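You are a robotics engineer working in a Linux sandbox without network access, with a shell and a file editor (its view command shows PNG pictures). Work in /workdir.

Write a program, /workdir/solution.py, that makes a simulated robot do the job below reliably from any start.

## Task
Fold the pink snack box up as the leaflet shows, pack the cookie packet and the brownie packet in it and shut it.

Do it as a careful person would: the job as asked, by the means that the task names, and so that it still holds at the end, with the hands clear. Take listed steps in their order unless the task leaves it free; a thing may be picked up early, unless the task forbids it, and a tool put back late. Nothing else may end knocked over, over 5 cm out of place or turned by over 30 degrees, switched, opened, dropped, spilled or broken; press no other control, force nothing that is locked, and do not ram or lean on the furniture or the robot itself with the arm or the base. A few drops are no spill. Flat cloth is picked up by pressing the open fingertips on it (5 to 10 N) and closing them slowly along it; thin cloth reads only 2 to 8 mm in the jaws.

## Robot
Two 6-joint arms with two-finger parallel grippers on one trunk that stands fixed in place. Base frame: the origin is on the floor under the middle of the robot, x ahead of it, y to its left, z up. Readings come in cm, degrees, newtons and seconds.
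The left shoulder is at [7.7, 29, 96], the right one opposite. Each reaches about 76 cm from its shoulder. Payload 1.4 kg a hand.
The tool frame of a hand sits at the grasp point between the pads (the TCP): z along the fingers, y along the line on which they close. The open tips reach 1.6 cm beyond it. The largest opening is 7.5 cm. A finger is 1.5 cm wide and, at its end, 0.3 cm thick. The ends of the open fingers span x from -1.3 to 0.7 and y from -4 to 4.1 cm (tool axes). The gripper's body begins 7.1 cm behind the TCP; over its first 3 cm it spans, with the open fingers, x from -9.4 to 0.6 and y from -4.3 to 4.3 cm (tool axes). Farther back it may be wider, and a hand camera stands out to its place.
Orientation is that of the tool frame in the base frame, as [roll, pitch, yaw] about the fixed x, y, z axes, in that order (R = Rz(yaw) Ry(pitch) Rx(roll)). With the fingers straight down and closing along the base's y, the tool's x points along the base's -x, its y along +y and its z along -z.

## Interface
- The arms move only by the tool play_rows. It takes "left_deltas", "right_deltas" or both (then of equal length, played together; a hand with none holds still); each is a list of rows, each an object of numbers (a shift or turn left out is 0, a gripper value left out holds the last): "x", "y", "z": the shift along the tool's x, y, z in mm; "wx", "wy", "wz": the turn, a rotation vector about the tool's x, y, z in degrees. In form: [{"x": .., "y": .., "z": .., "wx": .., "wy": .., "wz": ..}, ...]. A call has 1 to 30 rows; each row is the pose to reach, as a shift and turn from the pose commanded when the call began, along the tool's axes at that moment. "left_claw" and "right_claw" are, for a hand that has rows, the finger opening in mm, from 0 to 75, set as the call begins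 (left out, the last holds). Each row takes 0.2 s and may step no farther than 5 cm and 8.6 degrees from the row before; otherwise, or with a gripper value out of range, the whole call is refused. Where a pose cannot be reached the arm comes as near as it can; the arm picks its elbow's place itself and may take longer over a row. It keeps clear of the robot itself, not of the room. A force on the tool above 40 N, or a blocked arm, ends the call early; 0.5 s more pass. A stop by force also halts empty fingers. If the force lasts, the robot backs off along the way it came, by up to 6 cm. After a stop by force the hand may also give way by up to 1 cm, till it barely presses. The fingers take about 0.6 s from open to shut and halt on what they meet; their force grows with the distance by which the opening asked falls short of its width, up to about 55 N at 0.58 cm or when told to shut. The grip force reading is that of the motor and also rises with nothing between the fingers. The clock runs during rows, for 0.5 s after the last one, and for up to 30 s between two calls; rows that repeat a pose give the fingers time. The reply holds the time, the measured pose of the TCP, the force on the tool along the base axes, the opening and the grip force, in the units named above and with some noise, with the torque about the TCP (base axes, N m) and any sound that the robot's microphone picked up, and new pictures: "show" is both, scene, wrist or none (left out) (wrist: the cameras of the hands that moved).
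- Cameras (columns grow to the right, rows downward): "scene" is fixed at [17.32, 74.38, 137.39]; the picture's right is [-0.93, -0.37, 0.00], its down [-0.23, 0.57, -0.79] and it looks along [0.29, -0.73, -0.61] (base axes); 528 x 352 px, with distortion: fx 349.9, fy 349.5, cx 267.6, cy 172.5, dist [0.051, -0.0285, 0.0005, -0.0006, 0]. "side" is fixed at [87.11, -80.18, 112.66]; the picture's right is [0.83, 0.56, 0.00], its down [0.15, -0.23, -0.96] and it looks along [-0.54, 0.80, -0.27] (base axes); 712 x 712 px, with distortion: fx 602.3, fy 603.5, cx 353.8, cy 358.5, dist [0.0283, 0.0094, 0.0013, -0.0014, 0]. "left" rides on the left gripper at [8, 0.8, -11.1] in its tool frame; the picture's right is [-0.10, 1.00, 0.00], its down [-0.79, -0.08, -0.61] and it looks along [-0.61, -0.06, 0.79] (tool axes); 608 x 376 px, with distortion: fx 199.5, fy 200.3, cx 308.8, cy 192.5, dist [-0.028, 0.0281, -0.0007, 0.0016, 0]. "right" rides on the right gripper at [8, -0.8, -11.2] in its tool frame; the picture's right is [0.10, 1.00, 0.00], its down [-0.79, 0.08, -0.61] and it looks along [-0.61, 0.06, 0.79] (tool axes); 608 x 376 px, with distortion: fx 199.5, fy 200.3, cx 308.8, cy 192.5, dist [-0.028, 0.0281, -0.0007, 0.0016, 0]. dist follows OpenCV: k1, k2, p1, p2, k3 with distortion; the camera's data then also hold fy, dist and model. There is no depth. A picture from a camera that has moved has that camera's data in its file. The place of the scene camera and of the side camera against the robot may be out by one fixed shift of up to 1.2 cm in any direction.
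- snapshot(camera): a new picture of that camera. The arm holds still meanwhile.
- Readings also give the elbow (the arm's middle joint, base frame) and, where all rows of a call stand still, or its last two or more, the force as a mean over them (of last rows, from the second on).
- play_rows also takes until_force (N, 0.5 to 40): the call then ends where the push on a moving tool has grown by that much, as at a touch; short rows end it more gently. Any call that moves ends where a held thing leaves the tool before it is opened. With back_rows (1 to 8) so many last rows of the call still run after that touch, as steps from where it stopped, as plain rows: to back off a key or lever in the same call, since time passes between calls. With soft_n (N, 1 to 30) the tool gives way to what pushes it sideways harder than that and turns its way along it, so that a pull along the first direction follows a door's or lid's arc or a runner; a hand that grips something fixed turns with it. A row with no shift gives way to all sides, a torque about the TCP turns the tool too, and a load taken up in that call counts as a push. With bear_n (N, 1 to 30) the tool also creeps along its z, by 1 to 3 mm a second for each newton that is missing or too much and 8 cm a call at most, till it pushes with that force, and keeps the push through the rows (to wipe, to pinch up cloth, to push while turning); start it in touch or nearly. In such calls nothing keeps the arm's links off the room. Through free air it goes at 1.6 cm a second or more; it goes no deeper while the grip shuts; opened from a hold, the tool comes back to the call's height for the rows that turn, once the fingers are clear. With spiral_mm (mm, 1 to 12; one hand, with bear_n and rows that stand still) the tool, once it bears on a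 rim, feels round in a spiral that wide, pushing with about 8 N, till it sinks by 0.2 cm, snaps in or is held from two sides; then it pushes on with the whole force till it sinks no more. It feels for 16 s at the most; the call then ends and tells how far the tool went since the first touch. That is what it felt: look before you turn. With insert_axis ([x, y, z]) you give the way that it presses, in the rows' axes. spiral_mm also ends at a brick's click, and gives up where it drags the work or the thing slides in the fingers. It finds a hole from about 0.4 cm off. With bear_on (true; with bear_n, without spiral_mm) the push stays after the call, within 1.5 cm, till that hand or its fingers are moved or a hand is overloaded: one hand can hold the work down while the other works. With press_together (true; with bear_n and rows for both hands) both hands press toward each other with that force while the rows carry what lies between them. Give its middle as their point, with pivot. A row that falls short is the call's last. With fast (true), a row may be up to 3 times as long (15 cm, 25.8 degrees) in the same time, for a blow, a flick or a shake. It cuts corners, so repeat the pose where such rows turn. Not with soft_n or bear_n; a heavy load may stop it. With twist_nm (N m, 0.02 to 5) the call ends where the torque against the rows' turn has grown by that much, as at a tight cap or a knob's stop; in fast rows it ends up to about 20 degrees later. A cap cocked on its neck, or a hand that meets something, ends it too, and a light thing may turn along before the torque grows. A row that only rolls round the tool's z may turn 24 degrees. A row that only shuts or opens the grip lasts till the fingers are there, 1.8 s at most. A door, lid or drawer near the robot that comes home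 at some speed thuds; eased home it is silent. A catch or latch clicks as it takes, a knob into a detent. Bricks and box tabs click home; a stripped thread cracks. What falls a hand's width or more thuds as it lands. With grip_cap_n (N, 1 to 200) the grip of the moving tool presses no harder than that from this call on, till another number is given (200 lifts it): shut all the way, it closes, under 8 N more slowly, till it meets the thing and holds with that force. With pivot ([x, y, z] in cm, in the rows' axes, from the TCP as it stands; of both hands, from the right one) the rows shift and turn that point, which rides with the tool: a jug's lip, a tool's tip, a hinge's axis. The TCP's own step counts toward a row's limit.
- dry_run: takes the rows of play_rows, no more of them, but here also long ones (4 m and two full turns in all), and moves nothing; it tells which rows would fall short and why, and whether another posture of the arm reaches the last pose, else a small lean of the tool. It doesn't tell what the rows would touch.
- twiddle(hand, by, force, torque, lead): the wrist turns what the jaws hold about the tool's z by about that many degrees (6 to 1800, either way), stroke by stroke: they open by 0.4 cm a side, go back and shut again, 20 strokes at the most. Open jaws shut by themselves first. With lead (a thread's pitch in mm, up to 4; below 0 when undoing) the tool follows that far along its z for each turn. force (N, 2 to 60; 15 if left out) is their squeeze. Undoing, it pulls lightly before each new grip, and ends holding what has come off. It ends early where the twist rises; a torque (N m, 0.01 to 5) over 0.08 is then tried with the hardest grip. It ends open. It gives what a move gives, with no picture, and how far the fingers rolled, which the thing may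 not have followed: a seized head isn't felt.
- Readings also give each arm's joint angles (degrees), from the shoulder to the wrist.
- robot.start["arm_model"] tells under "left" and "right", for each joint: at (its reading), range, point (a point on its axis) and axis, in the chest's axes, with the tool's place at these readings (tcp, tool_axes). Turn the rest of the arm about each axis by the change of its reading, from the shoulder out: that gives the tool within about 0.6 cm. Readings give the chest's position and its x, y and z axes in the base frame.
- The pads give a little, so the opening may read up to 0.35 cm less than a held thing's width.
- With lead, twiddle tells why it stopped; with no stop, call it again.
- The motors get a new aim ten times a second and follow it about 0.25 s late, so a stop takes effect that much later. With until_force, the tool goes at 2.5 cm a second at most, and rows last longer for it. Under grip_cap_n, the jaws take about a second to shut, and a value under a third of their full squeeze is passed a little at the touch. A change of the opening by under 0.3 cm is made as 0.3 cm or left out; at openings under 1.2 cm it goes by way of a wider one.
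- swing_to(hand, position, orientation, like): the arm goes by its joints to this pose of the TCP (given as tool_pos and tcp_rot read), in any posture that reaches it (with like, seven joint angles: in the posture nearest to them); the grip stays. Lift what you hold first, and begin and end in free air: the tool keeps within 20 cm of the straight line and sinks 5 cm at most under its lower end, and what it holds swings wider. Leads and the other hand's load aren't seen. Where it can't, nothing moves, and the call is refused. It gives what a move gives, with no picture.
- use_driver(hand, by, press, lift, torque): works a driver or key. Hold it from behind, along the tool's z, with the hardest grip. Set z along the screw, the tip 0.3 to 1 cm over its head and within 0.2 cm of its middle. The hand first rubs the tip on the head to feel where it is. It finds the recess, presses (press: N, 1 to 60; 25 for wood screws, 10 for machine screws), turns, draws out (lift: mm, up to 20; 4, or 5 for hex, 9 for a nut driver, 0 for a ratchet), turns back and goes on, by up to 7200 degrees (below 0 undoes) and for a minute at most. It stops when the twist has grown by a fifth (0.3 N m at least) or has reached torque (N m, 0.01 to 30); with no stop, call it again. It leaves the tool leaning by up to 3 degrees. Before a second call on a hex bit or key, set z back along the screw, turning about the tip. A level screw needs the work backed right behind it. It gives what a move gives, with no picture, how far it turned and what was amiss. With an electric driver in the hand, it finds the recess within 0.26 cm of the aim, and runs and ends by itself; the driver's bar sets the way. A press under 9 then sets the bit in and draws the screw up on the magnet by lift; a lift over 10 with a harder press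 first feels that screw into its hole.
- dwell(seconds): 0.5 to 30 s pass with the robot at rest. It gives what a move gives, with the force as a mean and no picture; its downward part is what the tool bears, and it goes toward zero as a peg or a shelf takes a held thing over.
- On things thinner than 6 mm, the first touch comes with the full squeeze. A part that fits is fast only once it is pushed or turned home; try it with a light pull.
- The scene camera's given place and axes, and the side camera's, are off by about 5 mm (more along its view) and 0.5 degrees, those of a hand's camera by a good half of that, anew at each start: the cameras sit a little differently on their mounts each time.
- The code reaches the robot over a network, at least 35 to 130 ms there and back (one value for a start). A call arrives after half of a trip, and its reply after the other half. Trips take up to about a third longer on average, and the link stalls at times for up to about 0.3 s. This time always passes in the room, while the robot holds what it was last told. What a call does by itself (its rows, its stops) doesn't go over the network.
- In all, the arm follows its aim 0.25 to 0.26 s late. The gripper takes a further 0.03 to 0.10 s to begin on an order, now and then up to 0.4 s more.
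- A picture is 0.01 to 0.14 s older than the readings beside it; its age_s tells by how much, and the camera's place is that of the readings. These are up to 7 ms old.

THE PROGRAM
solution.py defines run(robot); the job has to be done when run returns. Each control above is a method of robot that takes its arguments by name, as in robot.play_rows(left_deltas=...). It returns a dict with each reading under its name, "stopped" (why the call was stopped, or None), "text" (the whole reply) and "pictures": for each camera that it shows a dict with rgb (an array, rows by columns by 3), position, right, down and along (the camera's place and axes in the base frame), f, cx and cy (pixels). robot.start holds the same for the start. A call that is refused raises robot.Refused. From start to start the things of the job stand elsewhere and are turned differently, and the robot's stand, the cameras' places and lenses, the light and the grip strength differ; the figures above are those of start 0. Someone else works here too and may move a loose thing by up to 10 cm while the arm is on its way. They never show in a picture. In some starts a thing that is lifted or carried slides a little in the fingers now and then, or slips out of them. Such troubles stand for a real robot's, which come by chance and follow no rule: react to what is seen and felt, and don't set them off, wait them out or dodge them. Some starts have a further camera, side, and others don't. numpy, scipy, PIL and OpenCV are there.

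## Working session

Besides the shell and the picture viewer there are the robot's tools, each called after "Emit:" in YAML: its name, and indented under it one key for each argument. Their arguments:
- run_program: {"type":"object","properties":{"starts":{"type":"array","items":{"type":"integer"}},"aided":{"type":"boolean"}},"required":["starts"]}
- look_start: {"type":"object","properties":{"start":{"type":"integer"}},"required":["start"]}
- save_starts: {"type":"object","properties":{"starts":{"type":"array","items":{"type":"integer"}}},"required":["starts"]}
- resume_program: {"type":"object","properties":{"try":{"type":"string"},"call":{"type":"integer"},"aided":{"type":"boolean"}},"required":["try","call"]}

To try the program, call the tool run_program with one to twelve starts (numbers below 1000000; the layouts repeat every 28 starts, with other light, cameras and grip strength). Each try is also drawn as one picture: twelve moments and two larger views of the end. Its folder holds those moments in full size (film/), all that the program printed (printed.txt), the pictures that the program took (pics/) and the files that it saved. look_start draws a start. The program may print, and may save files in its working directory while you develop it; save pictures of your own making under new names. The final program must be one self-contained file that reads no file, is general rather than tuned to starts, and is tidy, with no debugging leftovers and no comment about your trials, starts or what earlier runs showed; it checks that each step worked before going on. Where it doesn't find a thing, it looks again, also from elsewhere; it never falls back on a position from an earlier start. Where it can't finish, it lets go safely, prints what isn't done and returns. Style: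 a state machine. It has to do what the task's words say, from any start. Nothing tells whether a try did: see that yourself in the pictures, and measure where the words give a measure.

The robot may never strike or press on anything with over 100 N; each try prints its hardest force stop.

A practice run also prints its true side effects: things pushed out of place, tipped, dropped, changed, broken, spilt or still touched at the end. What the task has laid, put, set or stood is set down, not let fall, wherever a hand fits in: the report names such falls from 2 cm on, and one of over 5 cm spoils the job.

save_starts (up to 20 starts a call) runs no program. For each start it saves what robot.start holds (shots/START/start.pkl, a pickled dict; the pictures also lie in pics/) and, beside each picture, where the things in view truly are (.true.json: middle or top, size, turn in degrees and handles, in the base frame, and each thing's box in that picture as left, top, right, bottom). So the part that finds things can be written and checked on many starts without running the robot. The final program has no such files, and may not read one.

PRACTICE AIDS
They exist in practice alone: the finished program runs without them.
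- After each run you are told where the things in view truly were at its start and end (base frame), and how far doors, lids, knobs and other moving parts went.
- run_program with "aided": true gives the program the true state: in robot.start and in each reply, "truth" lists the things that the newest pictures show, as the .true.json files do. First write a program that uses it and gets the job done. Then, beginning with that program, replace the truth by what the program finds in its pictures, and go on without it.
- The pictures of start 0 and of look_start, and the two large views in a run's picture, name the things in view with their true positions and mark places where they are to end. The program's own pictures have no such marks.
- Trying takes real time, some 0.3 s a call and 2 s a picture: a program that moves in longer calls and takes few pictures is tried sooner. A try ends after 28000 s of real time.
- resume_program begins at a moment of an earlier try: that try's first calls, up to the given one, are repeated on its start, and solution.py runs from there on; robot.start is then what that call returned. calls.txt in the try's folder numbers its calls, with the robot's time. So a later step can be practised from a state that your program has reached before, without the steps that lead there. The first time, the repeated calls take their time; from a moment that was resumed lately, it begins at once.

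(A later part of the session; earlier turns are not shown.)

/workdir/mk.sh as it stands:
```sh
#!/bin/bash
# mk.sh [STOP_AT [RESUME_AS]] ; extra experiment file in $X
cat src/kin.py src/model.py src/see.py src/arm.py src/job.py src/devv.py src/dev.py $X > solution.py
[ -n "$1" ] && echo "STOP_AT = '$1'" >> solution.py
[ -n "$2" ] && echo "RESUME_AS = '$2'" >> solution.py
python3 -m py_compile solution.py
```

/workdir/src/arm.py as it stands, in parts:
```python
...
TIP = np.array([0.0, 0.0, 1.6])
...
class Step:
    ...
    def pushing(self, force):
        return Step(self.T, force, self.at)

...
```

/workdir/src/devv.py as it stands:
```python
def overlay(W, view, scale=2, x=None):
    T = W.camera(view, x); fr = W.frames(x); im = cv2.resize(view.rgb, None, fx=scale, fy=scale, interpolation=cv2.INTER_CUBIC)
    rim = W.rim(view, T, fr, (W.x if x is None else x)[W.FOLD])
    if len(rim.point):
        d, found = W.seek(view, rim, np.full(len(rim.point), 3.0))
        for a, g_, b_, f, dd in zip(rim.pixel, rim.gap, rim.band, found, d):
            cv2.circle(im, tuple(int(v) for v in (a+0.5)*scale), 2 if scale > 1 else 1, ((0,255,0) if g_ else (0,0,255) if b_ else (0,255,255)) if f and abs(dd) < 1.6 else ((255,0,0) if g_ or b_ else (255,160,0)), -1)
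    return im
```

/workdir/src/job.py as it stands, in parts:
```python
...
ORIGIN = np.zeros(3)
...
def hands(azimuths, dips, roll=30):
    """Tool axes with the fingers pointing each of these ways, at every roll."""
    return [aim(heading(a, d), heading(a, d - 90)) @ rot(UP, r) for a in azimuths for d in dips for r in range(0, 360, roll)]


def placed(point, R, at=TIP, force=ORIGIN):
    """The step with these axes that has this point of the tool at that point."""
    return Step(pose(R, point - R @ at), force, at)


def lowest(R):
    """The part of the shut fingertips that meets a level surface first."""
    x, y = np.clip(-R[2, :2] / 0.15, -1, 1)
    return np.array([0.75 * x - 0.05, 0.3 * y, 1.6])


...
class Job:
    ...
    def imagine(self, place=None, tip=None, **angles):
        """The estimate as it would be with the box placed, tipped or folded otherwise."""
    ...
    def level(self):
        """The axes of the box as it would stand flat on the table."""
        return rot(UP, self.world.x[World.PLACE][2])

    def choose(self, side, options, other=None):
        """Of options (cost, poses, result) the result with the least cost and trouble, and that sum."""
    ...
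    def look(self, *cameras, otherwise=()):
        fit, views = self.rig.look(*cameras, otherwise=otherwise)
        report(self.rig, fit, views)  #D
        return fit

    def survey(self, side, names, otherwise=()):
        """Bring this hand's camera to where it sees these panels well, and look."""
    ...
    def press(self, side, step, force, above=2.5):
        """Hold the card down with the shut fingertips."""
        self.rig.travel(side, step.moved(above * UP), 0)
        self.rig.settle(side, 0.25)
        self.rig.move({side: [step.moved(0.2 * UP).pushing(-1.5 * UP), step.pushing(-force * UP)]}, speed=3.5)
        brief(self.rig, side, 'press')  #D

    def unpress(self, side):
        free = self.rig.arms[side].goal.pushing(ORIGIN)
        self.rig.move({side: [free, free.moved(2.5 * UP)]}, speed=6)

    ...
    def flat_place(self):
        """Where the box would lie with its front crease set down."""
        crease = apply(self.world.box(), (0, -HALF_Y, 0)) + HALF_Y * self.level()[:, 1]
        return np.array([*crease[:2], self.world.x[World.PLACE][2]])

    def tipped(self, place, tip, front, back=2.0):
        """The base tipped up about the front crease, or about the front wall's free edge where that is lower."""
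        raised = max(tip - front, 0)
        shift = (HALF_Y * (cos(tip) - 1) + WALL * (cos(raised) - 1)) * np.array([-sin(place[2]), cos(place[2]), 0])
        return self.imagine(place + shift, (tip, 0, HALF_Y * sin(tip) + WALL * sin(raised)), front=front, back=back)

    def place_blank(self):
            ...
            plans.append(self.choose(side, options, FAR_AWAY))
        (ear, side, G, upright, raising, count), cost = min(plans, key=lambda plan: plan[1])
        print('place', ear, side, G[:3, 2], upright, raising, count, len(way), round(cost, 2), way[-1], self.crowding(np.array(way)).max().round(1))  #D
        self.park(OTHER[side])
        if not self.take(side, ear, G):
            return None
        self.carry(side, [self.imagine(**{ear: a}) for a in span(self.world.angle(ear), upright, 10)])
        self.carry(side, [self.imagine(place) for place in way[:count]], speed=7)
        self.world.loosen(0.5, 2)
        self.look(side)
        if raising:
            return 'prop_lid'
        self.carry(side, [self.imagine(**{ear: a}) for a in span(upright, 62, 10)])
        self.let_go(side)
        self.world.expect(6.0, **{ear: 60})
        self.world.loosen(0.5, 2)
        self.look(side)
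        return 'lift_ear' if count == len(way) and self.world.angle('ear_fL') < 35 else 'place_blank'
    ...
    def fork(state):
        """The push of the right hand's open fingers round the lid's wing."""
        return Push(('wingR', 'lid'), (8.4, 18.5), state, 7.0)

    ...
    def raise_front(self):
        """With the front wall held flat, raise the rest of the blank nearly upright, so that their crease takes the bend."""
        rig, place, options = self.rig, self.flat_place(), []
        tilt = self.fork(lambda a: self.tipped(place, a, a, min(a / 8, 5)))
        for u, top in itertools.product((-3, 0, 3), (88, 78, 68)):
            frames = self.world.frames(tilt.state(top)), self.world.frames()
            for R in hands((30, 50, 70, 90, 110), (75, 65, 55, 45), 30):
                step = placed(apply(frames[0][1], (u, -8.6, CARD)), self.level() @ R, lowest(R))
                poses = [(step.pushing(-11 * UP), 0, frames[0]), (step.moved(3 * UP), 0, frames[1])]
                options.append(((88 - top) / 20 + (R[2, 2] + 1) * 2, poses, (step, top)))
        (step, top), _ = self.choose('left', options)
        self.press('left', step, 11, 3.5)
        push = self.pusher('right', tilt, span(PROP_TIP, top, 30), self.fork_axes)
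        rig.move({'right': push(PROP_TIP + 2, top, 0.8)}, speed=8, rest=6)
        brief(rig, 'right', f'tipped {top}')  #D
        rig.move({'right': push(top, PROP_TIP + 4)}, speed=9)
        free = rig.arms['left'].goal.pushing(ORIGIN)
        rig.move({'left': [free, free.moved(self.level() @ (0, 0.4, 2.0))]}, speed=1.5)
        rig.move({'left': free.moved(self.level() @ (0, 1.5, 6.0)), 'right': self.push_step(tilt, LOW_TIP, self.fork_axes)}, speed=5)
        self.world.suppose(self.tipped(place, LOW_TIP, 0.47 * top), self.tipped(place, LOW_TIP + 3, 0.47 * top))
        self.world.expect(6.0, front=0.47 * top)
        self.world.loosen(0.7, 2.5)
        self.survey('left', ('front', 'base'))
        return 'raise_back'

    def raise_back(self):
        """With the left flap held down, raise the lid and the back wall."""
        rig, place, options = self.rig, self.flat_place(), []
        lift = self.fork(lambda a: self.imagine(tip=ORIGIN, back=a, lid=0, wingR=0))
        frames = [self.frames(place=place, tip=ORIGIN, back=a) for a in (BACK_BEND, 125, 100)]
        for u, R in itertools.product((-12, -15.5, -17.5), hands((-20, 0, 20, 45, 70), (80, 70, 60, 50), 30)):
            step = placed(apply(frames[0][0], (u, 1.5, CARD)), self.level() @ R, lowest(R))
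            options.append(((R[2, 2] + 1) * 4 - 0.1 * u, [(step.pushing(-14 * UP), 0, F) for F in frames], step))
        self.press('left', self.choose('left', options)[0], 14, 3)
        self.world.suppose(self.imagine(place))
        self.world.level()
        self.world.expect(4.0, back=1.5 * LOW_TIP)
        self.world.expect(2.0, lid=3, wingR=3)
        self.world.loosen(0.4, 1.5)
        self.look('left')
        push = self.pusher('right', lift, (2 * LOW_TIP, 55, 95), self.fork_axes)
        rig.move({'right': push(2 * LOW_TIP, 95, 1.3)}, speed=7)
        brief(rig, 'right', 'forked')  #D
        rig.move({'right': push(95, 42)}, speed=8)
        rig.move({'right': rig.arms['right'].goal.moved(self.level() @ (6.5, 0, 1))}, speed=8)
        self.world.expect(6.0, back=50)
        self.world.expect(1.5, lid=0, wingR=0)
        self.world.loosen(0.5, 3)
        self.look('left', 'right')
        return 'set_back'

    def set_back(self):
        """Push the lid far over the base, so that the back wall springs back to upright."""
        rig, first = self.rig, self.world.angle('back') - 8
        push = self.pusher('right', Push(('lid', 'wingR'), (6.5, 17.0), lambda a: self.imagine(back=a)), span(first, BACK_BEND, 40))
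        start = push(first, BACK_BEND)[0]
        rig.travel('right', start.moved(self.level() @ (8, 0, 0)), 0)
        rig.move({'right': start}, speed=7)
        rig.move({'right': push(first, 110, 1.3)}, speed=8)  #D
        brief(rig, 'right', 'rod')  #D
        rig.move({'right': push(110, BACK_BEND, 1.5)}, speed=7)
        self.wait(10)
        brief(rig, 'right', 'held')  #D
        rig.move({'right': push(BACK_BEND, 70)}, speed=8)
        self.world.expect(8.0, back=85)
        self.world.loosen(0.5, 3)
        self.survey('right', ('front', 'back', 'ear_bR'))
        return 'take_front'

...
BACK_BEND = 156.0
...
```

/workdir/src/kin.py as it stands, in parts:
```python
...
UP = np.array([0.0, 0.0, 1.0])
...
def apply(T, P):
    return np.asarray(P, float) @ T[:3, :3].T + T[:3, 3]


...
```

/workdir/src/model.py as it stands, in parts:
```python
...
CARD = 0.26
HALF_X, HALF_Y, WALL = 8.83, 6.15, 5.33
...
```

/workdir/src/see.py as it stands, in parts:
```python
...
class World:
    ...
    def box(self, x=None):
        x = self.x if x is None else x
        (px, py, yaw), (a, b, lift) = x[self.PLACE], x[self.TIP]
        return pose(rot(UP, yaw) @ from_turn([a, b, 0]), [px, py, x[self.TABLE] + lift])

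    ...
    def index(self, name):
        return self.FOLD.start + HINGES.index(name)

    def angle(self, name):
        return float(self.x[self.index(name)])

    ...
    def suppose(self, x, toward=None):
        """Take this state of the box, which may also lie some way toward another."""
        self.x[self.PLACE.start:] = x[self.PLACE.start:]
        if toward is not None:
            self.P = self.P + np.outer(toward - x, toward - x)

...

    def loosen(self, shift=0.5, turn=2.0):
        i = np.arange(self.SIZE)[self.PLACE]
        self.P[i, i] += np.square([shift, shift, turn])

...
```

Emit:
resume_program:
  try: "017_start25"
  call: 52
  aided: true

```text
start 25: the program ran to its end; ended at 390 s after 76 calls; force stops 0; side effects: snack box front is still touched; snack box left front ear is still touched; picture: runs/018_start25/film.png
truly, at the start (base frame, cm): pink snack box middle [45.2, 7.1, 76.1], turned -106.0 degrees; cookie packet middle [60.1, -20.4, 77.6], turned -130.0 degrees; pink snack box inside top [45.6, 7.0, 76.3], turned -106.0 degrees; brownie packet middle [54.5, -27.2, 77.6], turned -130.0 degrees; pink snack box front wall middle [36.8, 9.5, 76.1], turned to 0.0 degrees (shut 90.0, open 0.0); pink snack box right front ear middle [33.8, -1.3, 76.1], turned to -0.0 degrees (shut 90.0, open 0.0); pink snack box left front ear middle [39.9, 20.3, 76.1], turned to -0.0 degrees (shut 90.0, open 0.0); pink snack box right outer wall middle [42.1, -3.9, 76.1], turned to 0.0 degrees (shut 90.0, open 0.0); pink snack box right wall top middle [41.2, -6.8, 76.1], turned to 0.0 degrees (shut 90.0, open 0.0); pink snack box left outer wall middle [48.3, 18.2, 76.1], turned to 0.0 degrees (shut 90.0, open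 0.0); pink snack box right inner wall middle [40.4, -9.6, 76.1], turned to 0.0 degrees (shut 90.0, open 0.0); pink snack box left wall top middle [49.2, 21.1, 76.1], turned to 0.0 degrees (shut 90.0, open 0.0); pink snack box back wall middle [53.7, 4.7, 76.1], turned to -0.0 degrees (shut 90.0, open 0.0); pink snack box left inner wall middle [50.0, 23.9, 76.1], turned to 0.0 degrees (shut 90.0, open 0.0); pink snack box right back ear middle [50.5, -6.0, 76.1], turned to 0.0 degrees (shut 90.0, open 0.0); pink snack box left back ear middle [56.6, 15.5, 76.1], turned to 0.0 degrees (shut 90.0, open 0.0)
truly, at the end (base frame, cm): pink snack box middle [43.4, 0.1, 76.1], turned -88.0 degrees; cookie packet middle [60.1, -20.4, 77.6], turned -130.0 degrees; pink snack box inside top [43.8, 0.1, 76.3], turned -88.0 degrees; brownie packet middle [54.5, -27.2, 77.6], turned -130.0 degrees; pink snack box left front ear middle [39.6, 8.4, 78.8], turned to 91.0 degrees (shut 90.0, open 0.0); pink snack box front wall middle [37.2, -0.2, 78.8], turned to 88.1 degrees (shut 90.0, open 0.0); pink snack box right front ear middle [37.7, -11.4, 78.7], turned to 0.5 degrees (shut 90.0, open 0.0); pink snack box left outer wall middle [43.0, 11.5, 76.2], turned to 0.3 degrees (shut 90.0, open 0.0); pink snack box left wall top middle [42.9, 14.5, 76.2], turned to -0.5 degrees (shut 90.0, open 0.0); pink snack box right outer wall middle [43.9, -11.4, 76.2], turned to 0.3 degrees (shut 90.0, open 0.0); pink snack box right wall top middle [44.0, -14.4, 76.2], turned to 0.1 degrees (shut 90.0, open 0.0); pink snack box left inner wall middle [42.8, 17.5, 76.2], turned to 0.4 degrees (shut 90.0, open 0.0); pink snack box back wall middle [52.3, 0.4, 76.1], turned to -0.0 degrees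 (shut 90.0, open 0.0); pink snack box left back ear middle [51.7, 11.6, 76.2], turned to 0.8 degrees (shut 90.0, open 0.0); pink snack box right inner wall middle [44.1, -17.4, 76.2], turned to 0.1 degrees (shut 90.0, open 0.0); pink snack box right back ear middle [52.5, -10.8, 76.2], turned to 0.3 degrees (shut 90.0, open 0.0)
truly, parts that move: pink snack box front wall turns from 90 (shut) to 0 (open) degrees: 0 at the start, -3.5 to 90.1 on the way, 88.1 at the end; pink snack box right front ear turns from 90 (shut) to 0 (open) degrees: -0 at the start, -0 to 1.2 on the way, 0.5 at the end; pink snack box left front ear turns from 90 (shut) to 0 (open) degrees: -0 at the start, -0 to 156.2 on the way, 91 at the end; pink snack box right outer wall turns from 90 (shut) to 0 (open) degrees: 0 at the start, -0.2 to 0.8 on the way, 0.3 at the end; pink snack box right wall top turns from 90 (shut) to 0 (open) degrees: 0 at the start, 0 to 0.1 on the way, 0.1 at the end; pink snack box left outer wall turns from 90 (shut) to 0 (open) degrees: 0 at the start, -0.4 to 2.4 on the way, 0.3 at the end; pink snack box right inner wall turns from 90 (shut) to 0 (open) degrees: 0 at the start, 0 to 0.1 on the way, 0.1 at the end; pink snack box left wall top turns from 90 (shut) to 0 (open) degrees: 0 at the start, -0.6 to 2.9 on the way, -0.5 at the end
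```

```bash
cd /workdir; for d in $(ls -d runs/* | tail -1); do echo "# $d"; cat $d/out.txt; done
```

```text
# runs/018_start25
resume /workdir/runs/017_start25/ck_052_prop_lid.key 0.05
54 carried l -8.9,-9.8,4.6 F 0,1,-1 w 0.2 F=-4 ebR=1 efL=80 box=40.8,5.6,-94,t17,z79.6
55 under r 8.5,18.6,-4.2 F -1,1,0 w 7.02 box=40.9,5.6,-94,t17,z79.7
56 carried l -8.7,-9.1,4.8 F -0,-0,1 w 0.2 F=0 wR=1 efL=84 box=41.4,5.2,-95,t11,z78.8
57 carried l -10.8,-9.1,4.1 F 1,0,1 w 0.2 wR=2 efL=59 box=41.5,5.7,-95,t11,z78.8
61 look  l 0.55 n145 d 0.3,-0.1,0.2 efL=52/55 tip 10/9
== 62 t120 -> raise_front ebR=1 wR=2 efL=55 oL=1 box=41.6,5.6,-95,t9,z78.5
64 press l -3.2,-9.0,-0.6 F 0,-3,-10 w 0.0 F=11 B=5 lid=2 efR=1 ebR=0 wR=5 oL=0 box=42.4,5.9,-93,t11,z77.3
65 tipped 88 r 8.6,-1.5,22.9 F -1,-0,-0 w 7.03 F=90 B=6 lid=3 wR=3 box=36.4,6.2,-93,t90,z82.3
70 look  l 0.91 n120 d 0.2,0.5,-0.0 F=40/36 tip 8/9
== 71 t152 -> raise_back F=36 efR=1 wR=2 efL=55 box=42.4,6.0,-93,t9,z77.2
73 press l -15.7,1.6,-1.0 F 0,-2,-13 w 0.0 ebL=2 oL=2 tL=3 iL=3 box=42.3,6.1,-93,t8,z78.0
74 look  l 0.49 n141 d 0.4,0.2,-1.2 F=32 B=14/0 lid=-9/0 wR=13/2 efL=50/55 
75 forked r 8.6,4.9,11.8 F -2,1,-0 w 7.02 ebL=1 oL=0 tL=0 iL=1 box=42.3,6.0,-93
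79 look  l+r 0.65 n123 d 0.4,0.1,-1.5 B=128/-0 
== 80 t189 -> set_back F=36 wR=1 efL=55 ebL=1 iL=1 box=42.3,6.0,-93
83 rod r 6.5,2.5,10.6 F -1,-0,-1 w 0.0 
85 held r 7.1,-3.7,4.5 F -2,-0,-1 w 0.0 
88 look  r 0.66 n85 d 0.2,-0.3,-0.5 B=109/-0 
== 89 t230 -> take_front F=36 efR=1 efL=55 ebL=1 iL=1 box=42.3,6.0,-93
route right lack 0.25
91 look  r 0.57 n85 d 0.4,-0.2,-0.6 B=109/-0 wR=38 
93 scooped r 4.1,-5.5,5.6 F -2,3,-3 w 4.56 F=71 tL=-1 box=42.3,5.9,-93
94 shut r 4.1,-5.8,5.5 F -2,4,-3 w 0.23 F=90
98 look  l+r 0.54 n267 d 0.5,-0.1,-0.5 B=108/0 wR=17 
== 99 t271 -> fold_ears F=90 efR=1 efL=55 ebL=1 tL=-1 box=42.4,6.0,-92
shift to [ 44.   0. -90.]
102 carried r 3.9,-5.7,6.0 F 0,-1,0 w 0.23 F=86 B=2 efR=0 box=44.0,0.5,-88,t2,z76.4
104 look  r 0.62 n80 d 0.4,-0.2,-0.7 B=108/0 wR=-4 
 plan fold_ear l cost 4.5 worst 4/5 2.6 strain 0.0 ball 48 gap 0.0 wingL [-10  58  93   5  27 -26]
106 look  l 0.48 n116 d 0.6,-0.1,-0.9 B=107/0 wR=-3 
108 swept l -5.5,2.4,1.4 F 1,-0,-0 w 0.0 F=88 B=0 box=43.5,0.2,-88
112 look  l 0.81 n104 d 0.6,0.1,-0.8 B=107/-0 wR=-4 ebL=99/1 
112 rest l -10.6,4.2,11.0 F -0,0,1 w 0.0 box=43.5,0.1,-88
114 look  l 0.74 n100 d 0.7,0.2,-0.0 B=125/0 ebL=84/1 
116 swept l -4.7,-4.0,2.5 F 1,-1,-1 w 0.0 efL=154 tL=0
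120 look  l 0.54 n137 d 0.4,-0.1,-0.7 B=124/0 ebL=85/1 
120 rest l -13.3,-3.5,11.8 F 1,-0,-1 w 0.0 efL=93
== 121 t360 -> hand_over F=88 efL=93 ebL=1 box=43.5,0.1,-88
 plan plan_grip l cost 11.5 worst 0/3 11.4 strain 0.0 ball 59 gap -1.6 lid [-28  27 123   3  53  52]
123 look  l 0.40 n84 d 0.1,-0.0,-2.5 F=116/88 B=135/-0 ebL=84/1 
125 round l -5.2,-3.8,4.0 F 0,-1,-1 w 2.6 efL=92 box=43.4,0.1,-88
126 shut l -5.0,-4.3,3.8 F -1,-0,-0 w 0.0 
127 look  l 0.47 n100 d 0.5,-0.1,-0.5 B=136/-0 ebL=117/1 
== 128 t390 -> None F=88 efL=91 ebL=1 box=43.4,0.1,-88
```

```bash
cd /workdir && python3 - <<'E'
s=open('src/see.py').read()
s=s.replace('''    def loosen(self, shift=0.5, turn=2.0):
        i = np.arange(self.SIZE)[self.PLACE]
        self.P[i, i] += np.square([shift, shift, turn])''','''    def loosen(self, shift=0.5, turn=2.0, tip=0.0):
        i = np.arange(self.PLACE.start, self.TIP.stop)
        self.P[i, i] += np.square([shift, shift, turn, tip, tip, tip / 6])''')
open('src/see.py','w').write(s)
s=open('src/job.py').read()
s=s.replace('''        self.world.loosen(0.5, 2)
        self.survey('left', ('front', 'base'), [self.tipped(place, 0, 0, 0)])''','''        self.world.loosen(0.5, 2, 2)
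        self.survey('left', ('front', 'base'), [self.tipped(place, 0, 0, 0)])''')
s=s.replace('''        self.world.loosen(0.7, 2.5)
        self.survey('left', ('front', 'base'))''','''        self.world.loosen(0.7, 2.5, 1.5)
        self.survey('left', ('front', 'base'), [self.tipped(place, 0, 0.47 * top, 0)])''')
s=s.replace('''        crease = apply(self.world.box(), (0, -HALF_Y, 0)) + HALF_Y''','''        crease = apply(self.world.box(), (0, -HALF_Y, 0)) + HALF_Y''')
a=s.index("    def raise_back(self"); b=s.index("        self.world.suppose(self.imagine(place))\n")
s=s[:a]+'''    def hold_down(self, side, points, states, force, above=2.5):
        """Press on the best of these points of the flat card, clear of the box in all these states."""
        frames, options = [self.world.frames(x) for x in states], []
        for (n, point), R in itertools.product(enumerate(points), hands((-20, 0, 20, 45, 70, 90), (80, 70, 60, 50), 30)):
            step = placed(apply(frames[0][0], (*point, CARD)), self.level() @ R, lowest(R))
            options.append(((R[2, 2] + 1) * 4 + 0.4 * n, [(step.pushing(-force * UP), 0, F) for F in frames], step))
        self.press(side, self.choose(side, options)[0], force, above)

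    def raise_back(self):
        """With the base held down, raise the lid and the back wall."""
        rig, place = self.rig, self.flat_place()
        lift = self.fork(lambda a: self.imagine(tip=ORIGIN, back=a, lid=0, wingR=0))
        self.hold_down('left', ((0, 0), (-3, 0), (-3, -1.5)), [self.imagine(place, ORIGIN, back=100)], 11, 3)
'''+s[b:]
s=s.replace('''        self.world.loosen(0.5, 3)
        self.look('left', 'right')
        return 'set_back\'''','''        self.world.loosen(0.5, 3)
        self.unpress('left')
        self.survey('left', ('base', 'back', 'ear_bL'), [self.imagine(back=0)])
        return 'set_back' if self.world.angle('back') > 30 else None''')
s=s.replace('''        rig, first = self.rig, self.world.angle('back') - 8
''','''        rig, first = self.rig, self.world.angle('back') - 8
        self.hold_down('left', ((-12, 1.5), (-15.5, 1.5), (-17.5, 1.5)), [self.imagine(back=a) for a in (BACK_BEND, 125, 100)], 14)
''')
s=s.replace('''        self.survey('right', ('front', 'back', 'ear_bR'))
        return 'take_front\'''','''        self.survey('right', ('front', 'back', 'ear_bR'), [self.imagine(back=first + 8)])
        return 'take_front' if self.world.angle('back') > 72 else None''')
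open('src/job.py','w').write(s)
E
./mk.sh take_front && python3 fake.py 25 | tail -n +6; ./mk.sh fold_side
```

```text
== 55 t89 -> raise_front 
== 64 t114 -> raise_back 
== 74 t131 -> set_back 
 plan set_back r cost 2.7 worst 0/4 0.9 strain 0.0 ball 41 gap 0.0 wingR [ 11  70  68 -16 157  30]
== 85 t165 -> take_front 
time 165 calls 85
```

Emit:
resume_program:
  try: "018_start25"
  call: 71
  aided: true

```text
start 25: the program ran to its end; ended at 388 s after 80 calls; force stops 0; side effects: snack box front is still touched; picture: runs/019_start25/film.png
truly, at the start (base frame, cm): pink snack box middle [45.2, 7.1, 76.1], turned -106.0 degrees; cookie packet middle [60.1, -20.4, 77.6], turned -130.0 degrees; pink snack box inside top [45.6, 7.0, 76.3], turned -106.0 degrees; brownie packet middle [54.5, -27.2, 77.6], turned -130.0 degrees; pink snack box front wall middle [36.8, 9.5, 76.1], turned to 0.0 degrees (shut 90.0, open 0.0); pink snack box right front ear middle [33.8, -1.3, 76.1], turned to -0.0 degrees (shut 90.0, open 0.0); pink snack box left front ear middle [39.9, 20.3, 76.1], turned to -0.0 degrees (shut 90.0, open 0.0); pink snack box right outer wall middle [42.1, -3.9, 76.1], turned to 0.0 degrees (shut 90.0, open 0.0); pink snack box right wall top middle [41.2, -6.8, 76.1], turned to 0.0 degrees (shut 90.0, open 0.0); pink snack box left outer wall middle [48.3, 18.2, 76.1], turned to 0.0 degrees (shut 90.0, open 0.0); pink snack box right inner wall middle [40.4, -9.6, 76.1], turned to 0.0 degrees (shut 90.0, open 0.0); pink snack box left wall top middle [49.2, 21.1, 76.1], turned to 0.0 degrees (shut 90.0, open 0.0); pink snack box back wall middle [53.7, 4.7, 76.1], turned to -0.0 degrees (shut 90.0, open 0.0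); pink snack box left inner wall middle [50.0, 23.9, 76.1], turned to 0.0 degrees (shut 90.0, open 0.0); pink snack box right back ear middle [50.5, -6.0, 76.1], turned to 0.0 degrees (shut 90.0, open 0.0); pink snack box left back ear middle [56.6, 15.5, 76.1], turned to 0.0 degrees (shut 90.0, open 0.0)
truly, at the end (base frame, cm): pink snack box middle [43.3, -0.6, 76.1], turned -88.0 degrees; cookie packet middle [60.3, -14.8, 77.6], turned -130.0 degrees; pink snack box inside top [43.7, -0.5, 76.3], turned -88.0 degrees; brownie packet middle [54.8, -27.5, 77.6], turned -135.0 degrees; pink snack box front wall middle [37.1, -0.8, 78.8], turned to 89.4 degrees (shut 90.0, open 0.0); pink snack box left front ear middle [39.6, 7.6, 78.7], turned to 94.8 degrees (shut 90.0, open 0.0); pink snack box left outer wall middle [42.9, 10.9, 76.1], turned to 0.0 degrees (shut 90.0, open 0.0); pink snack box left back ear middle [47.3, 7.8, 79.3], turned to 95.4 degrees (shut 90.0, open 0.0); pink snack box right lid wing middle [51.9, -9.9, 87.4], turned to 0.6 degrees (shut 90.0, open 0.0); pink snack box right front ear middle [40.1, -9.1, 78.7], turned to 91.2 degrees (shut 90.0, open 0.0); pink snack box right wall top middle [43.8, -15.0, 76.2], turned to 0.0 degrees (shut 90.0, open 0.0); pink snack box right inner wall middle [43.9, -18.0, 76.2], turned to 0.0 degrees (shut 90.0, open 0.0); pink snack box left wall top middle [42.8, 13.9, 76.2], turned to -0.0 degrees (shut 90.0, open 0.0); pink snack box right outer wall middle [43.7, -12.0, 76.2], turned to 0.3 degrees (shut 90.0, open 0.0); pink snack box right back ear middle [47.8, -8.9, 79.3], turned to 90.2 degrees (shut 90.0, open 0.0); pink snack box back wall middle [50.2, -0.3, 78.7], turned to 74.1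 degrees (shut 90.0, open 0.0)
truly, parts that move: pink snack box front wall turns from 90 (shut) to 0 (open) degrees: 0 at the start, -3.5 to 89.9 on the way, 89.4 at the end; pink snack box right front ear turns from 90 (shut) to 0 (open) degrees: -0 at the start, -0 to 153.5 on the way, 91.2 at the end; pink snack box left front ear turns from 90 (shut) to 0 (open) degrees: -0 at the start, -0 to 159.9 on the way, 94.8 at the end; pink snack box right outer wall turns from 90 (shut) to 0 (open) degrees: 0 at the start, 0 to 0.8 on the way, 0.3 at the end; pink snack box right wall top turns from 90 (shut) to 0 (open) degrees: 0 at the start, 0 to 0.1 on the way, 0 at the end; pink snack box left outer wall turns from 90 (shut) to 0 (open) degrees: 0 at the start, -0.1 to 1.1 on the way, 0 at the end; pink snack box right inner wall turns from 90 (shut) to 0 (open) degrees: 0 at the start, 0 to 0 on the way, 0 at the end; pink snack box left wall top turns from 90 (shut) to 0 (open) degrees: 0 at the start, -0.6 to 0.5 on the way, -0 at the end
```

```bash
cd /workdir; for d in $(ls -d runs/* | tail -1); do echo "# $d"; cat $d/out.txt; done
```

```text
# runs/019_start25
resume /workdir/runs/018_start25/ck_071_raise_back.key 0.04
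73 press l -0.2,-0.5,-0.8 F -0,-1,-11 w 0.0 F=36 B=12 lid=5 efR=1 wR=10 efL=55 box=42.5,6.0,-92
74 look  l 0.89 n94 d 0.2,0.4,-1.2 F=39/36 
75 forked r 9.0,5.7,11.9 F -3,-1,-0 w 7.03 B=93 lid=7 wR=4
80 look  l 0.90 n135 d 0.3,0.5,-1.2  
== 81 t174 -> set_back F=36 B=41 lid=1 efR=1 wR=1 efL=55 box=42.5,6.0,-92
83 press l -15.6,1.6,0.3 F 0,-0,-14 w 0.0 
 plan set_back r cost 6.0 worst 0/5 3.7 strain 0.0 ball 71 gap -0.0 table [ 12  79  52  -8 158  28]
86 rod r 6.9,3.3,10.4 F -1,-1,-1 w 0.0 B=107 lid=5 wR=2 ebL=-1 tL=-1 iL=1 box=42.4,6.0,-93
88 held r 6.6,-3.3,5.3 F -1,-1,-2 w 0.0 lid=23 ebR=-8 wR=1 efL=53 ebL=-8
91 look  r 0.78 n162 d 0.5,0.1,-0.0 F=38 B=89 lid=2/10 
== 92 t218 -> take_front lid=10 ebR=-1 wR=1 efL=53 ebL=-1 tL=-1 iL=1 box=42.4,6.0,-93
94 look  r 0.96 n108 d 0.4,0.1,0.2 B=82 lid=8 wR=-2/1 efL=55/53 
96 scooped r 4.0,-5.5,5.6 F -1,3,-3 w 4.57 F=69 B=80
97 shut r 4.1,-5.7,5.5 F -1,3,-3 w 0.23 F=89 box=42.5,6.0,-92
101 look  l+r 0.81 n240 d 0.4,0.1,-0.8  
== 102 t241 -> fold_ears F=89 B=80 lid=10 efR=1 efL=53 ebL=-1 tL=-1 iL=1 box=42.6,6.0,-92
shift to [ 44.   0. -90.]
105 carried r 3.9,-6.0,6.0 F -1,-0,-1 w 0.23 F=86 box=43.8,0.2,-89,t2,z76.3
107 look  r 0.67 n78 d 0.5,-0.1,-1.3  
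109 look  l 0.81 n110 d 0.6,0.1,-1.3  
111 swept l -4.6,4.6,2.5 F 0,0,1 w 0.0 F=88 B=74 ebL=159 tL=0 iL=0 box=43.3,-0.3,-88
115 look  l 0.77 n189 d 0.6,0.5,-1.0  
115 rest l -7.9,0.3,13.1 F -0,0,-1 w 0.0 B=73 ebL=96
117 look  l 0.96 n132 d 0.5,0.3,-1.0 lid=9 
119 swept l -4.9,-4.3,2.4 F 1,-1,-0 w 0.0 efL=160
123 look  l 0.91 n157 d 0.4,0.0,-1.0  
123 rest l -11.6,-0.1,12.8 F 1,-0,-3 w 0.0 efL=95 box=43.3,-0.4,-88
== 124 t314 -> hand_over F=88 B=73 lid=10 efR=1 efL=95 ebL=96 box=43.3,-0.4,-88
126 look  l 0.83 n165 d 0.4,0.0,-1.3  
128 round l -4.2,-6.4,4.0 F 0,0,-0 w 2.6 
129 shut l -4.1,-6.2,4.0 F -0,-0,0 w 0.24 ebL=95 box=43.2,-0.4,-88
130 look  l 0.90 n111 d 0.4,-0.1,-1.5  
== 134 t332 -> fold_ears F=89 B=73 efR=1 wR=1 efL=95 ebL=95 box=43.3,-0.5,-88
136 look  r 0.97 n88 d 0.4,-0.2,-1.1  
138 swept r 4.9,4.9,2.3 F -0,1,0 w 0.0 B=74 ebR=151
142 look  r 0.95 n101 d 0.4,-0.5,-0.9  
142 rest r 14.7,4.4,11.3 F -1,1,-1 w 0.0 ebR=90
144 look  r 0.84 n182 d 0.6,-0.6,-0.5  
146 swept r 4.8,-3.8,2.6 F -2,-1,-1 w 0.0 efR=152
150 look  r 0.93 n109 d 0.6,-0.6,-0.9  
150 rest r 15.0,-1.9,11.0 F -2,1,-2 w 0.0 efR=91
== 151 t388 -> fold_side F=89 B=74 efR=91 ebR=90 wR=1 efL=95 ebL=95 box=43.3,-0.6,-88
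```

```bash
cd /workdir && ./mk.sh
```

```text
(no output)
```

Emit:
resume_program:
  try: "019_start25"
  call: 151
  aided: true

```text
start 25: the program ran to its end; ended at 432 s after 21 calls; force stops 0; side effects: snack box front is still touched; snack box right inner is still touched; snack box lid is still touched; snack box flap is still touched; snack box right dust is still touched; picture: runs/020_start25/film.png
truly, at the start (base frame, cm): pink snack box middle [45.2, 7.1, 76.1], turned -106.0 degrees; cookie packet middle [60.1, -20.4, 77.6], turned -130.0 degrees; pink snack box inside top [45.6, 7.0, 76.3], turned -106.0 degrees; brownie packet middle [54.5, -27.2, 77.6], turned -130.0 degrees; pink snack box front wall middle [36.8, 9.5, 76.1], turned to 0.0 degrees (shut 90.0, open 0.0); pink snack box right front ear middle [33.8, -1.3, 76.1], turned to -0.0 degrees (shut 90.0, open 0.0); pink snack box left front ear middle [39.9, 20.3, 76.1], turned to -0.0 degrees (shut 90.0, open 0.0); pink snack box right outer wall middle [42.1, -3.9, 76.1], turned to 0.0 degrees (shut 90.0, open 0.0); pink snack box right wall top middle [41.2, -6.8, 76.1], turned to 0.0 degrees (shut 90.0, open 0.0); pink snack box left outer wall middle [48.3, 18.2, 76.1], turned to 0.0 degrees (shut 90.0, open 0.0); pink snack box right inner wall middle [40.4, -9.6, 76.1], turned to 0.0 degrees (shut 90.0, open 0.0); pink snack box left wall top middle [49.2, 21.1, 76.1], turned to 0.0 degrees (shut 90.0, open 0.0); pink snack box back wall middle [53.7, 4.7, 76.1], turned to -0.0 degrees (shut 90.0, open 0.0); pink snack box left inner wall middle [50.0, 23.9, 76.1], turned to 0.0 degrees (shut 90.0, open 0.0); pink snack box right back ear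 middle [50.5, -6.0, 76.1], turned to 0.0 degrees (shut 90.0, open 0.0); pink snack box left back ear middle [56.6, 15.5, 76.1], turned to 0.0 degrees (shut 90.0, open 0.0)
truly, at the end (base frame, cm): pink snack box middle [44.3, -0.6, 76.2], turned -89.0 degrees; cookie packet middle [60.3, -14.8, 77.6], turned -130.0 degrees; pink snack box inside top [44.7, -0.6, 76.4], turned -89.0 degrees; brownie packet middle [54.8, -27.5, 77.6], turned -135.0 degrees; pink snack box right inner wall middle [44.4, -7.7, 79.9], turned to 104.7 degrees (shut 90.0, open 0.0); pink snack box right wall top middle [44.5, -9.4, 81.8], turned to 42.5 degrees (shut 90.0, open 0.0); pink snack box right outer wall middle [44.5, -9.5, 78.9], turned to 88.0 degrees (shut 90.0, open 0.0); pink snack box right back ear middle [48.3, -9.1, 79.1], turned to 89.1 degrees (shut 90.0, open 0.0); pink snack box right front ear middle [40.8, -9.2, 79.0], turned to 89.6 degrees (shut 90.0, open 0.0); pink snack box front wall middle [38.0, -0.7, 78.9], turned to 85.9 degrees (shut 90.0, open 0.0); pink snack box left front ear middle [40.5, 7.6, 79.0], turned to 94.7 degrees (shut 90.0, open 0.0); pink snack box right lid wing middle [51.9, -10.1, 87.5], turned to -2.7 degrees (shut 90.0, open 0.0); pink snack box back wall middle [50.8, -0.5, 78.8], turned to 81.7 degrees (shut 90.0, open 0.0); pink snack box left outer wall middle [44.0, 10.9, 76.3], turned to 0.8 degrees (shut 90.0, open 0.0); pink snack box left back ear middle [48.0, 7.7, 79.1], turned to 95.3 degrees (shut 90.0, open 0.0); pink snack box lid middle [51.6, -0.5, 87.4], turned to 5.8 degrees (shut 90.0, open 0.0)
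truly, parts that move: pink snack box front wall turns from 90 (shut) to 0 (open) degrees: 0 at the start, 0 to 89.4 on the way, 85.9 at the end; pink snack box right front ear turns from 90 (shut) to 0 (open) degrees: -0 at the start, -0 to 153.5 on the way, 89.6 at the end; pink snack box left front ear turns from 90 (shut) to 0 (open) degrees: -0 at the start, -0 to 159.9 on the way, 94.7 at the end; pink snack box right outer wall turns from 90 (shut) to 0 (open) degrees: 0 at the start, 0 to 90.5 on the way, 88 at the end; pink snack box right wall top turns from 90 (shut) to 0 (open) degrees: 0 at the start, 0 to 60.5 on the way, 42.5 at the end; pink snack box left outer wall turns from 90 (shut) to 0 (open) degrees: 0 at the start, -0.1 to 9 on the way, 0.8 at the end; pink snack box right inner wall turns from 90 (shut) to 0 (open) degrees: 0 at the start, 0 to 113.6 on the way, 104.7 at the end; pink snack box left wall top turns from 90 (shut) to 0 (open) degrees: 0 at the start, -0.6 to 0.4 on the way, 0.1 at the end
```

```bash
cd /workdir; for d in $(ls -d runs/* | tail -1); do echo "# $d"; cat $d/out.txt; done
```

```text
# runs/020_start25
resume /workdir/runs/019_start25/ck_151_fold_side.key 0.05
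side [ 0.    0.26 -0.97] 0 50
153 look  r 0.80 n156 d 0.6,-0.6,-0.4  
155 carried l -5.0,-6.0,4.3 F 1,0,0 w 0.24 F=88 B=74 efR=91 efL=95 ebL=95 oL=9 box=43.5,-0.5,-89,t9,z77.7
156 under r 17.9,-0.2,-3.1 F 1,0,0 w 0.0 ebR=90 box=43.5,-0.5,-89,t10,z77.7
157 carried l -4.6,-5.5,4.9 F -1,-0,-1 w 0.24 F=84 oR=9 tR=4 iR=4 oL=2 box=44.1,-0.9,-89,t3,z76.6
159 outer r 10.0,0.1,9.9 F -1,0,-1 w 0.0 F=87 B=75 oR=77 tR=7 iR=6 wR=1 oL=1 box=44.1,-0.6,-89
160 roll 0 r 8.1,0.2,9.9 F -1,0,-1 w 1.49 lid=9 oR=89 tR=6 iR=5
161 roll 25 r 6.6,0.2,9.8 F -2,1,-3 w 2.99 ebR=92 oR=90 tR=14 iR=13
162 roll 50 r 4.9,0.2,8.8 F -1,1,-3 w 4.49 efR=92 ebR=94 tR=37 iR=14
163 roll 75 r 3.9,0.2,7.1 F 1,0,-3 w 5.6 efR=91 ebR=100 tR=60
164 roll 110 r 4.4,0.2,4.7 F 1,1,-5 w 5.21 ebR=95 tR=45 iR=65
165 roll 128 r 5.2,0.2,3.8 F 1,1,-6 w 4.22 B=76 ebR=89 oR=88 tR=39 iR=89
166 STOP stopped in row 3 (right hand): the held thing left the tool; the commanded pose is now the measured one
166 roll 145 r 5.2,0.3,3.5 F 0,-1,4 w 3.62 tR=34 iR=99
167 roll 158 r 6.1,0.3,3.3 F 2,2,-8 w 2.84 B=77 oR=89 tR=33 iR=108
168 roll 169 r 6.8,0.4,3.4 F 2,2,-8 w 2.28 B=78 tR=34 iR=113
169 squeezed r 7.3,0.4,3.4 F -0,2,-7 w 1.99 B=79 tR=39
171 look  r+l 0.43 n236 d 0.5,-0.4,-1.2 efR=86/91 tR=46/40 iR=123/114 wR=12/1 
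172 opened r 7.3,1.0,3.2 F 0,-0,-5 w 2.96 F=86 B=82 lid=6 efR=90 oR=88 tR=42 iR=105 wR=-3 box=44.3,-0.6,-89,t1,z76.2
== 172 t432 -> None F=86 B=82 lid=6 efR=90 ebR=89 oR=88 tR=42 iR=105 wR=-3 efL=95 ebL=95 oL=1 box=44.3,-0.6,-89,t1,z76.2
```

```bash
cd /workdir && wc -l src/*.py && ls runs | tail -5
```

```text
  337 src/arm.py
  122 src/dev.py
   25 src/dev0.py
    8 src/devv.py
  651 src/job.py
  134 src/kin.py
  162 src/model.py
   67 src/rig0.py
  331 src/see.py
 1837 total
017_start21
017_start25
018_start25
019_start25
020_start25
```

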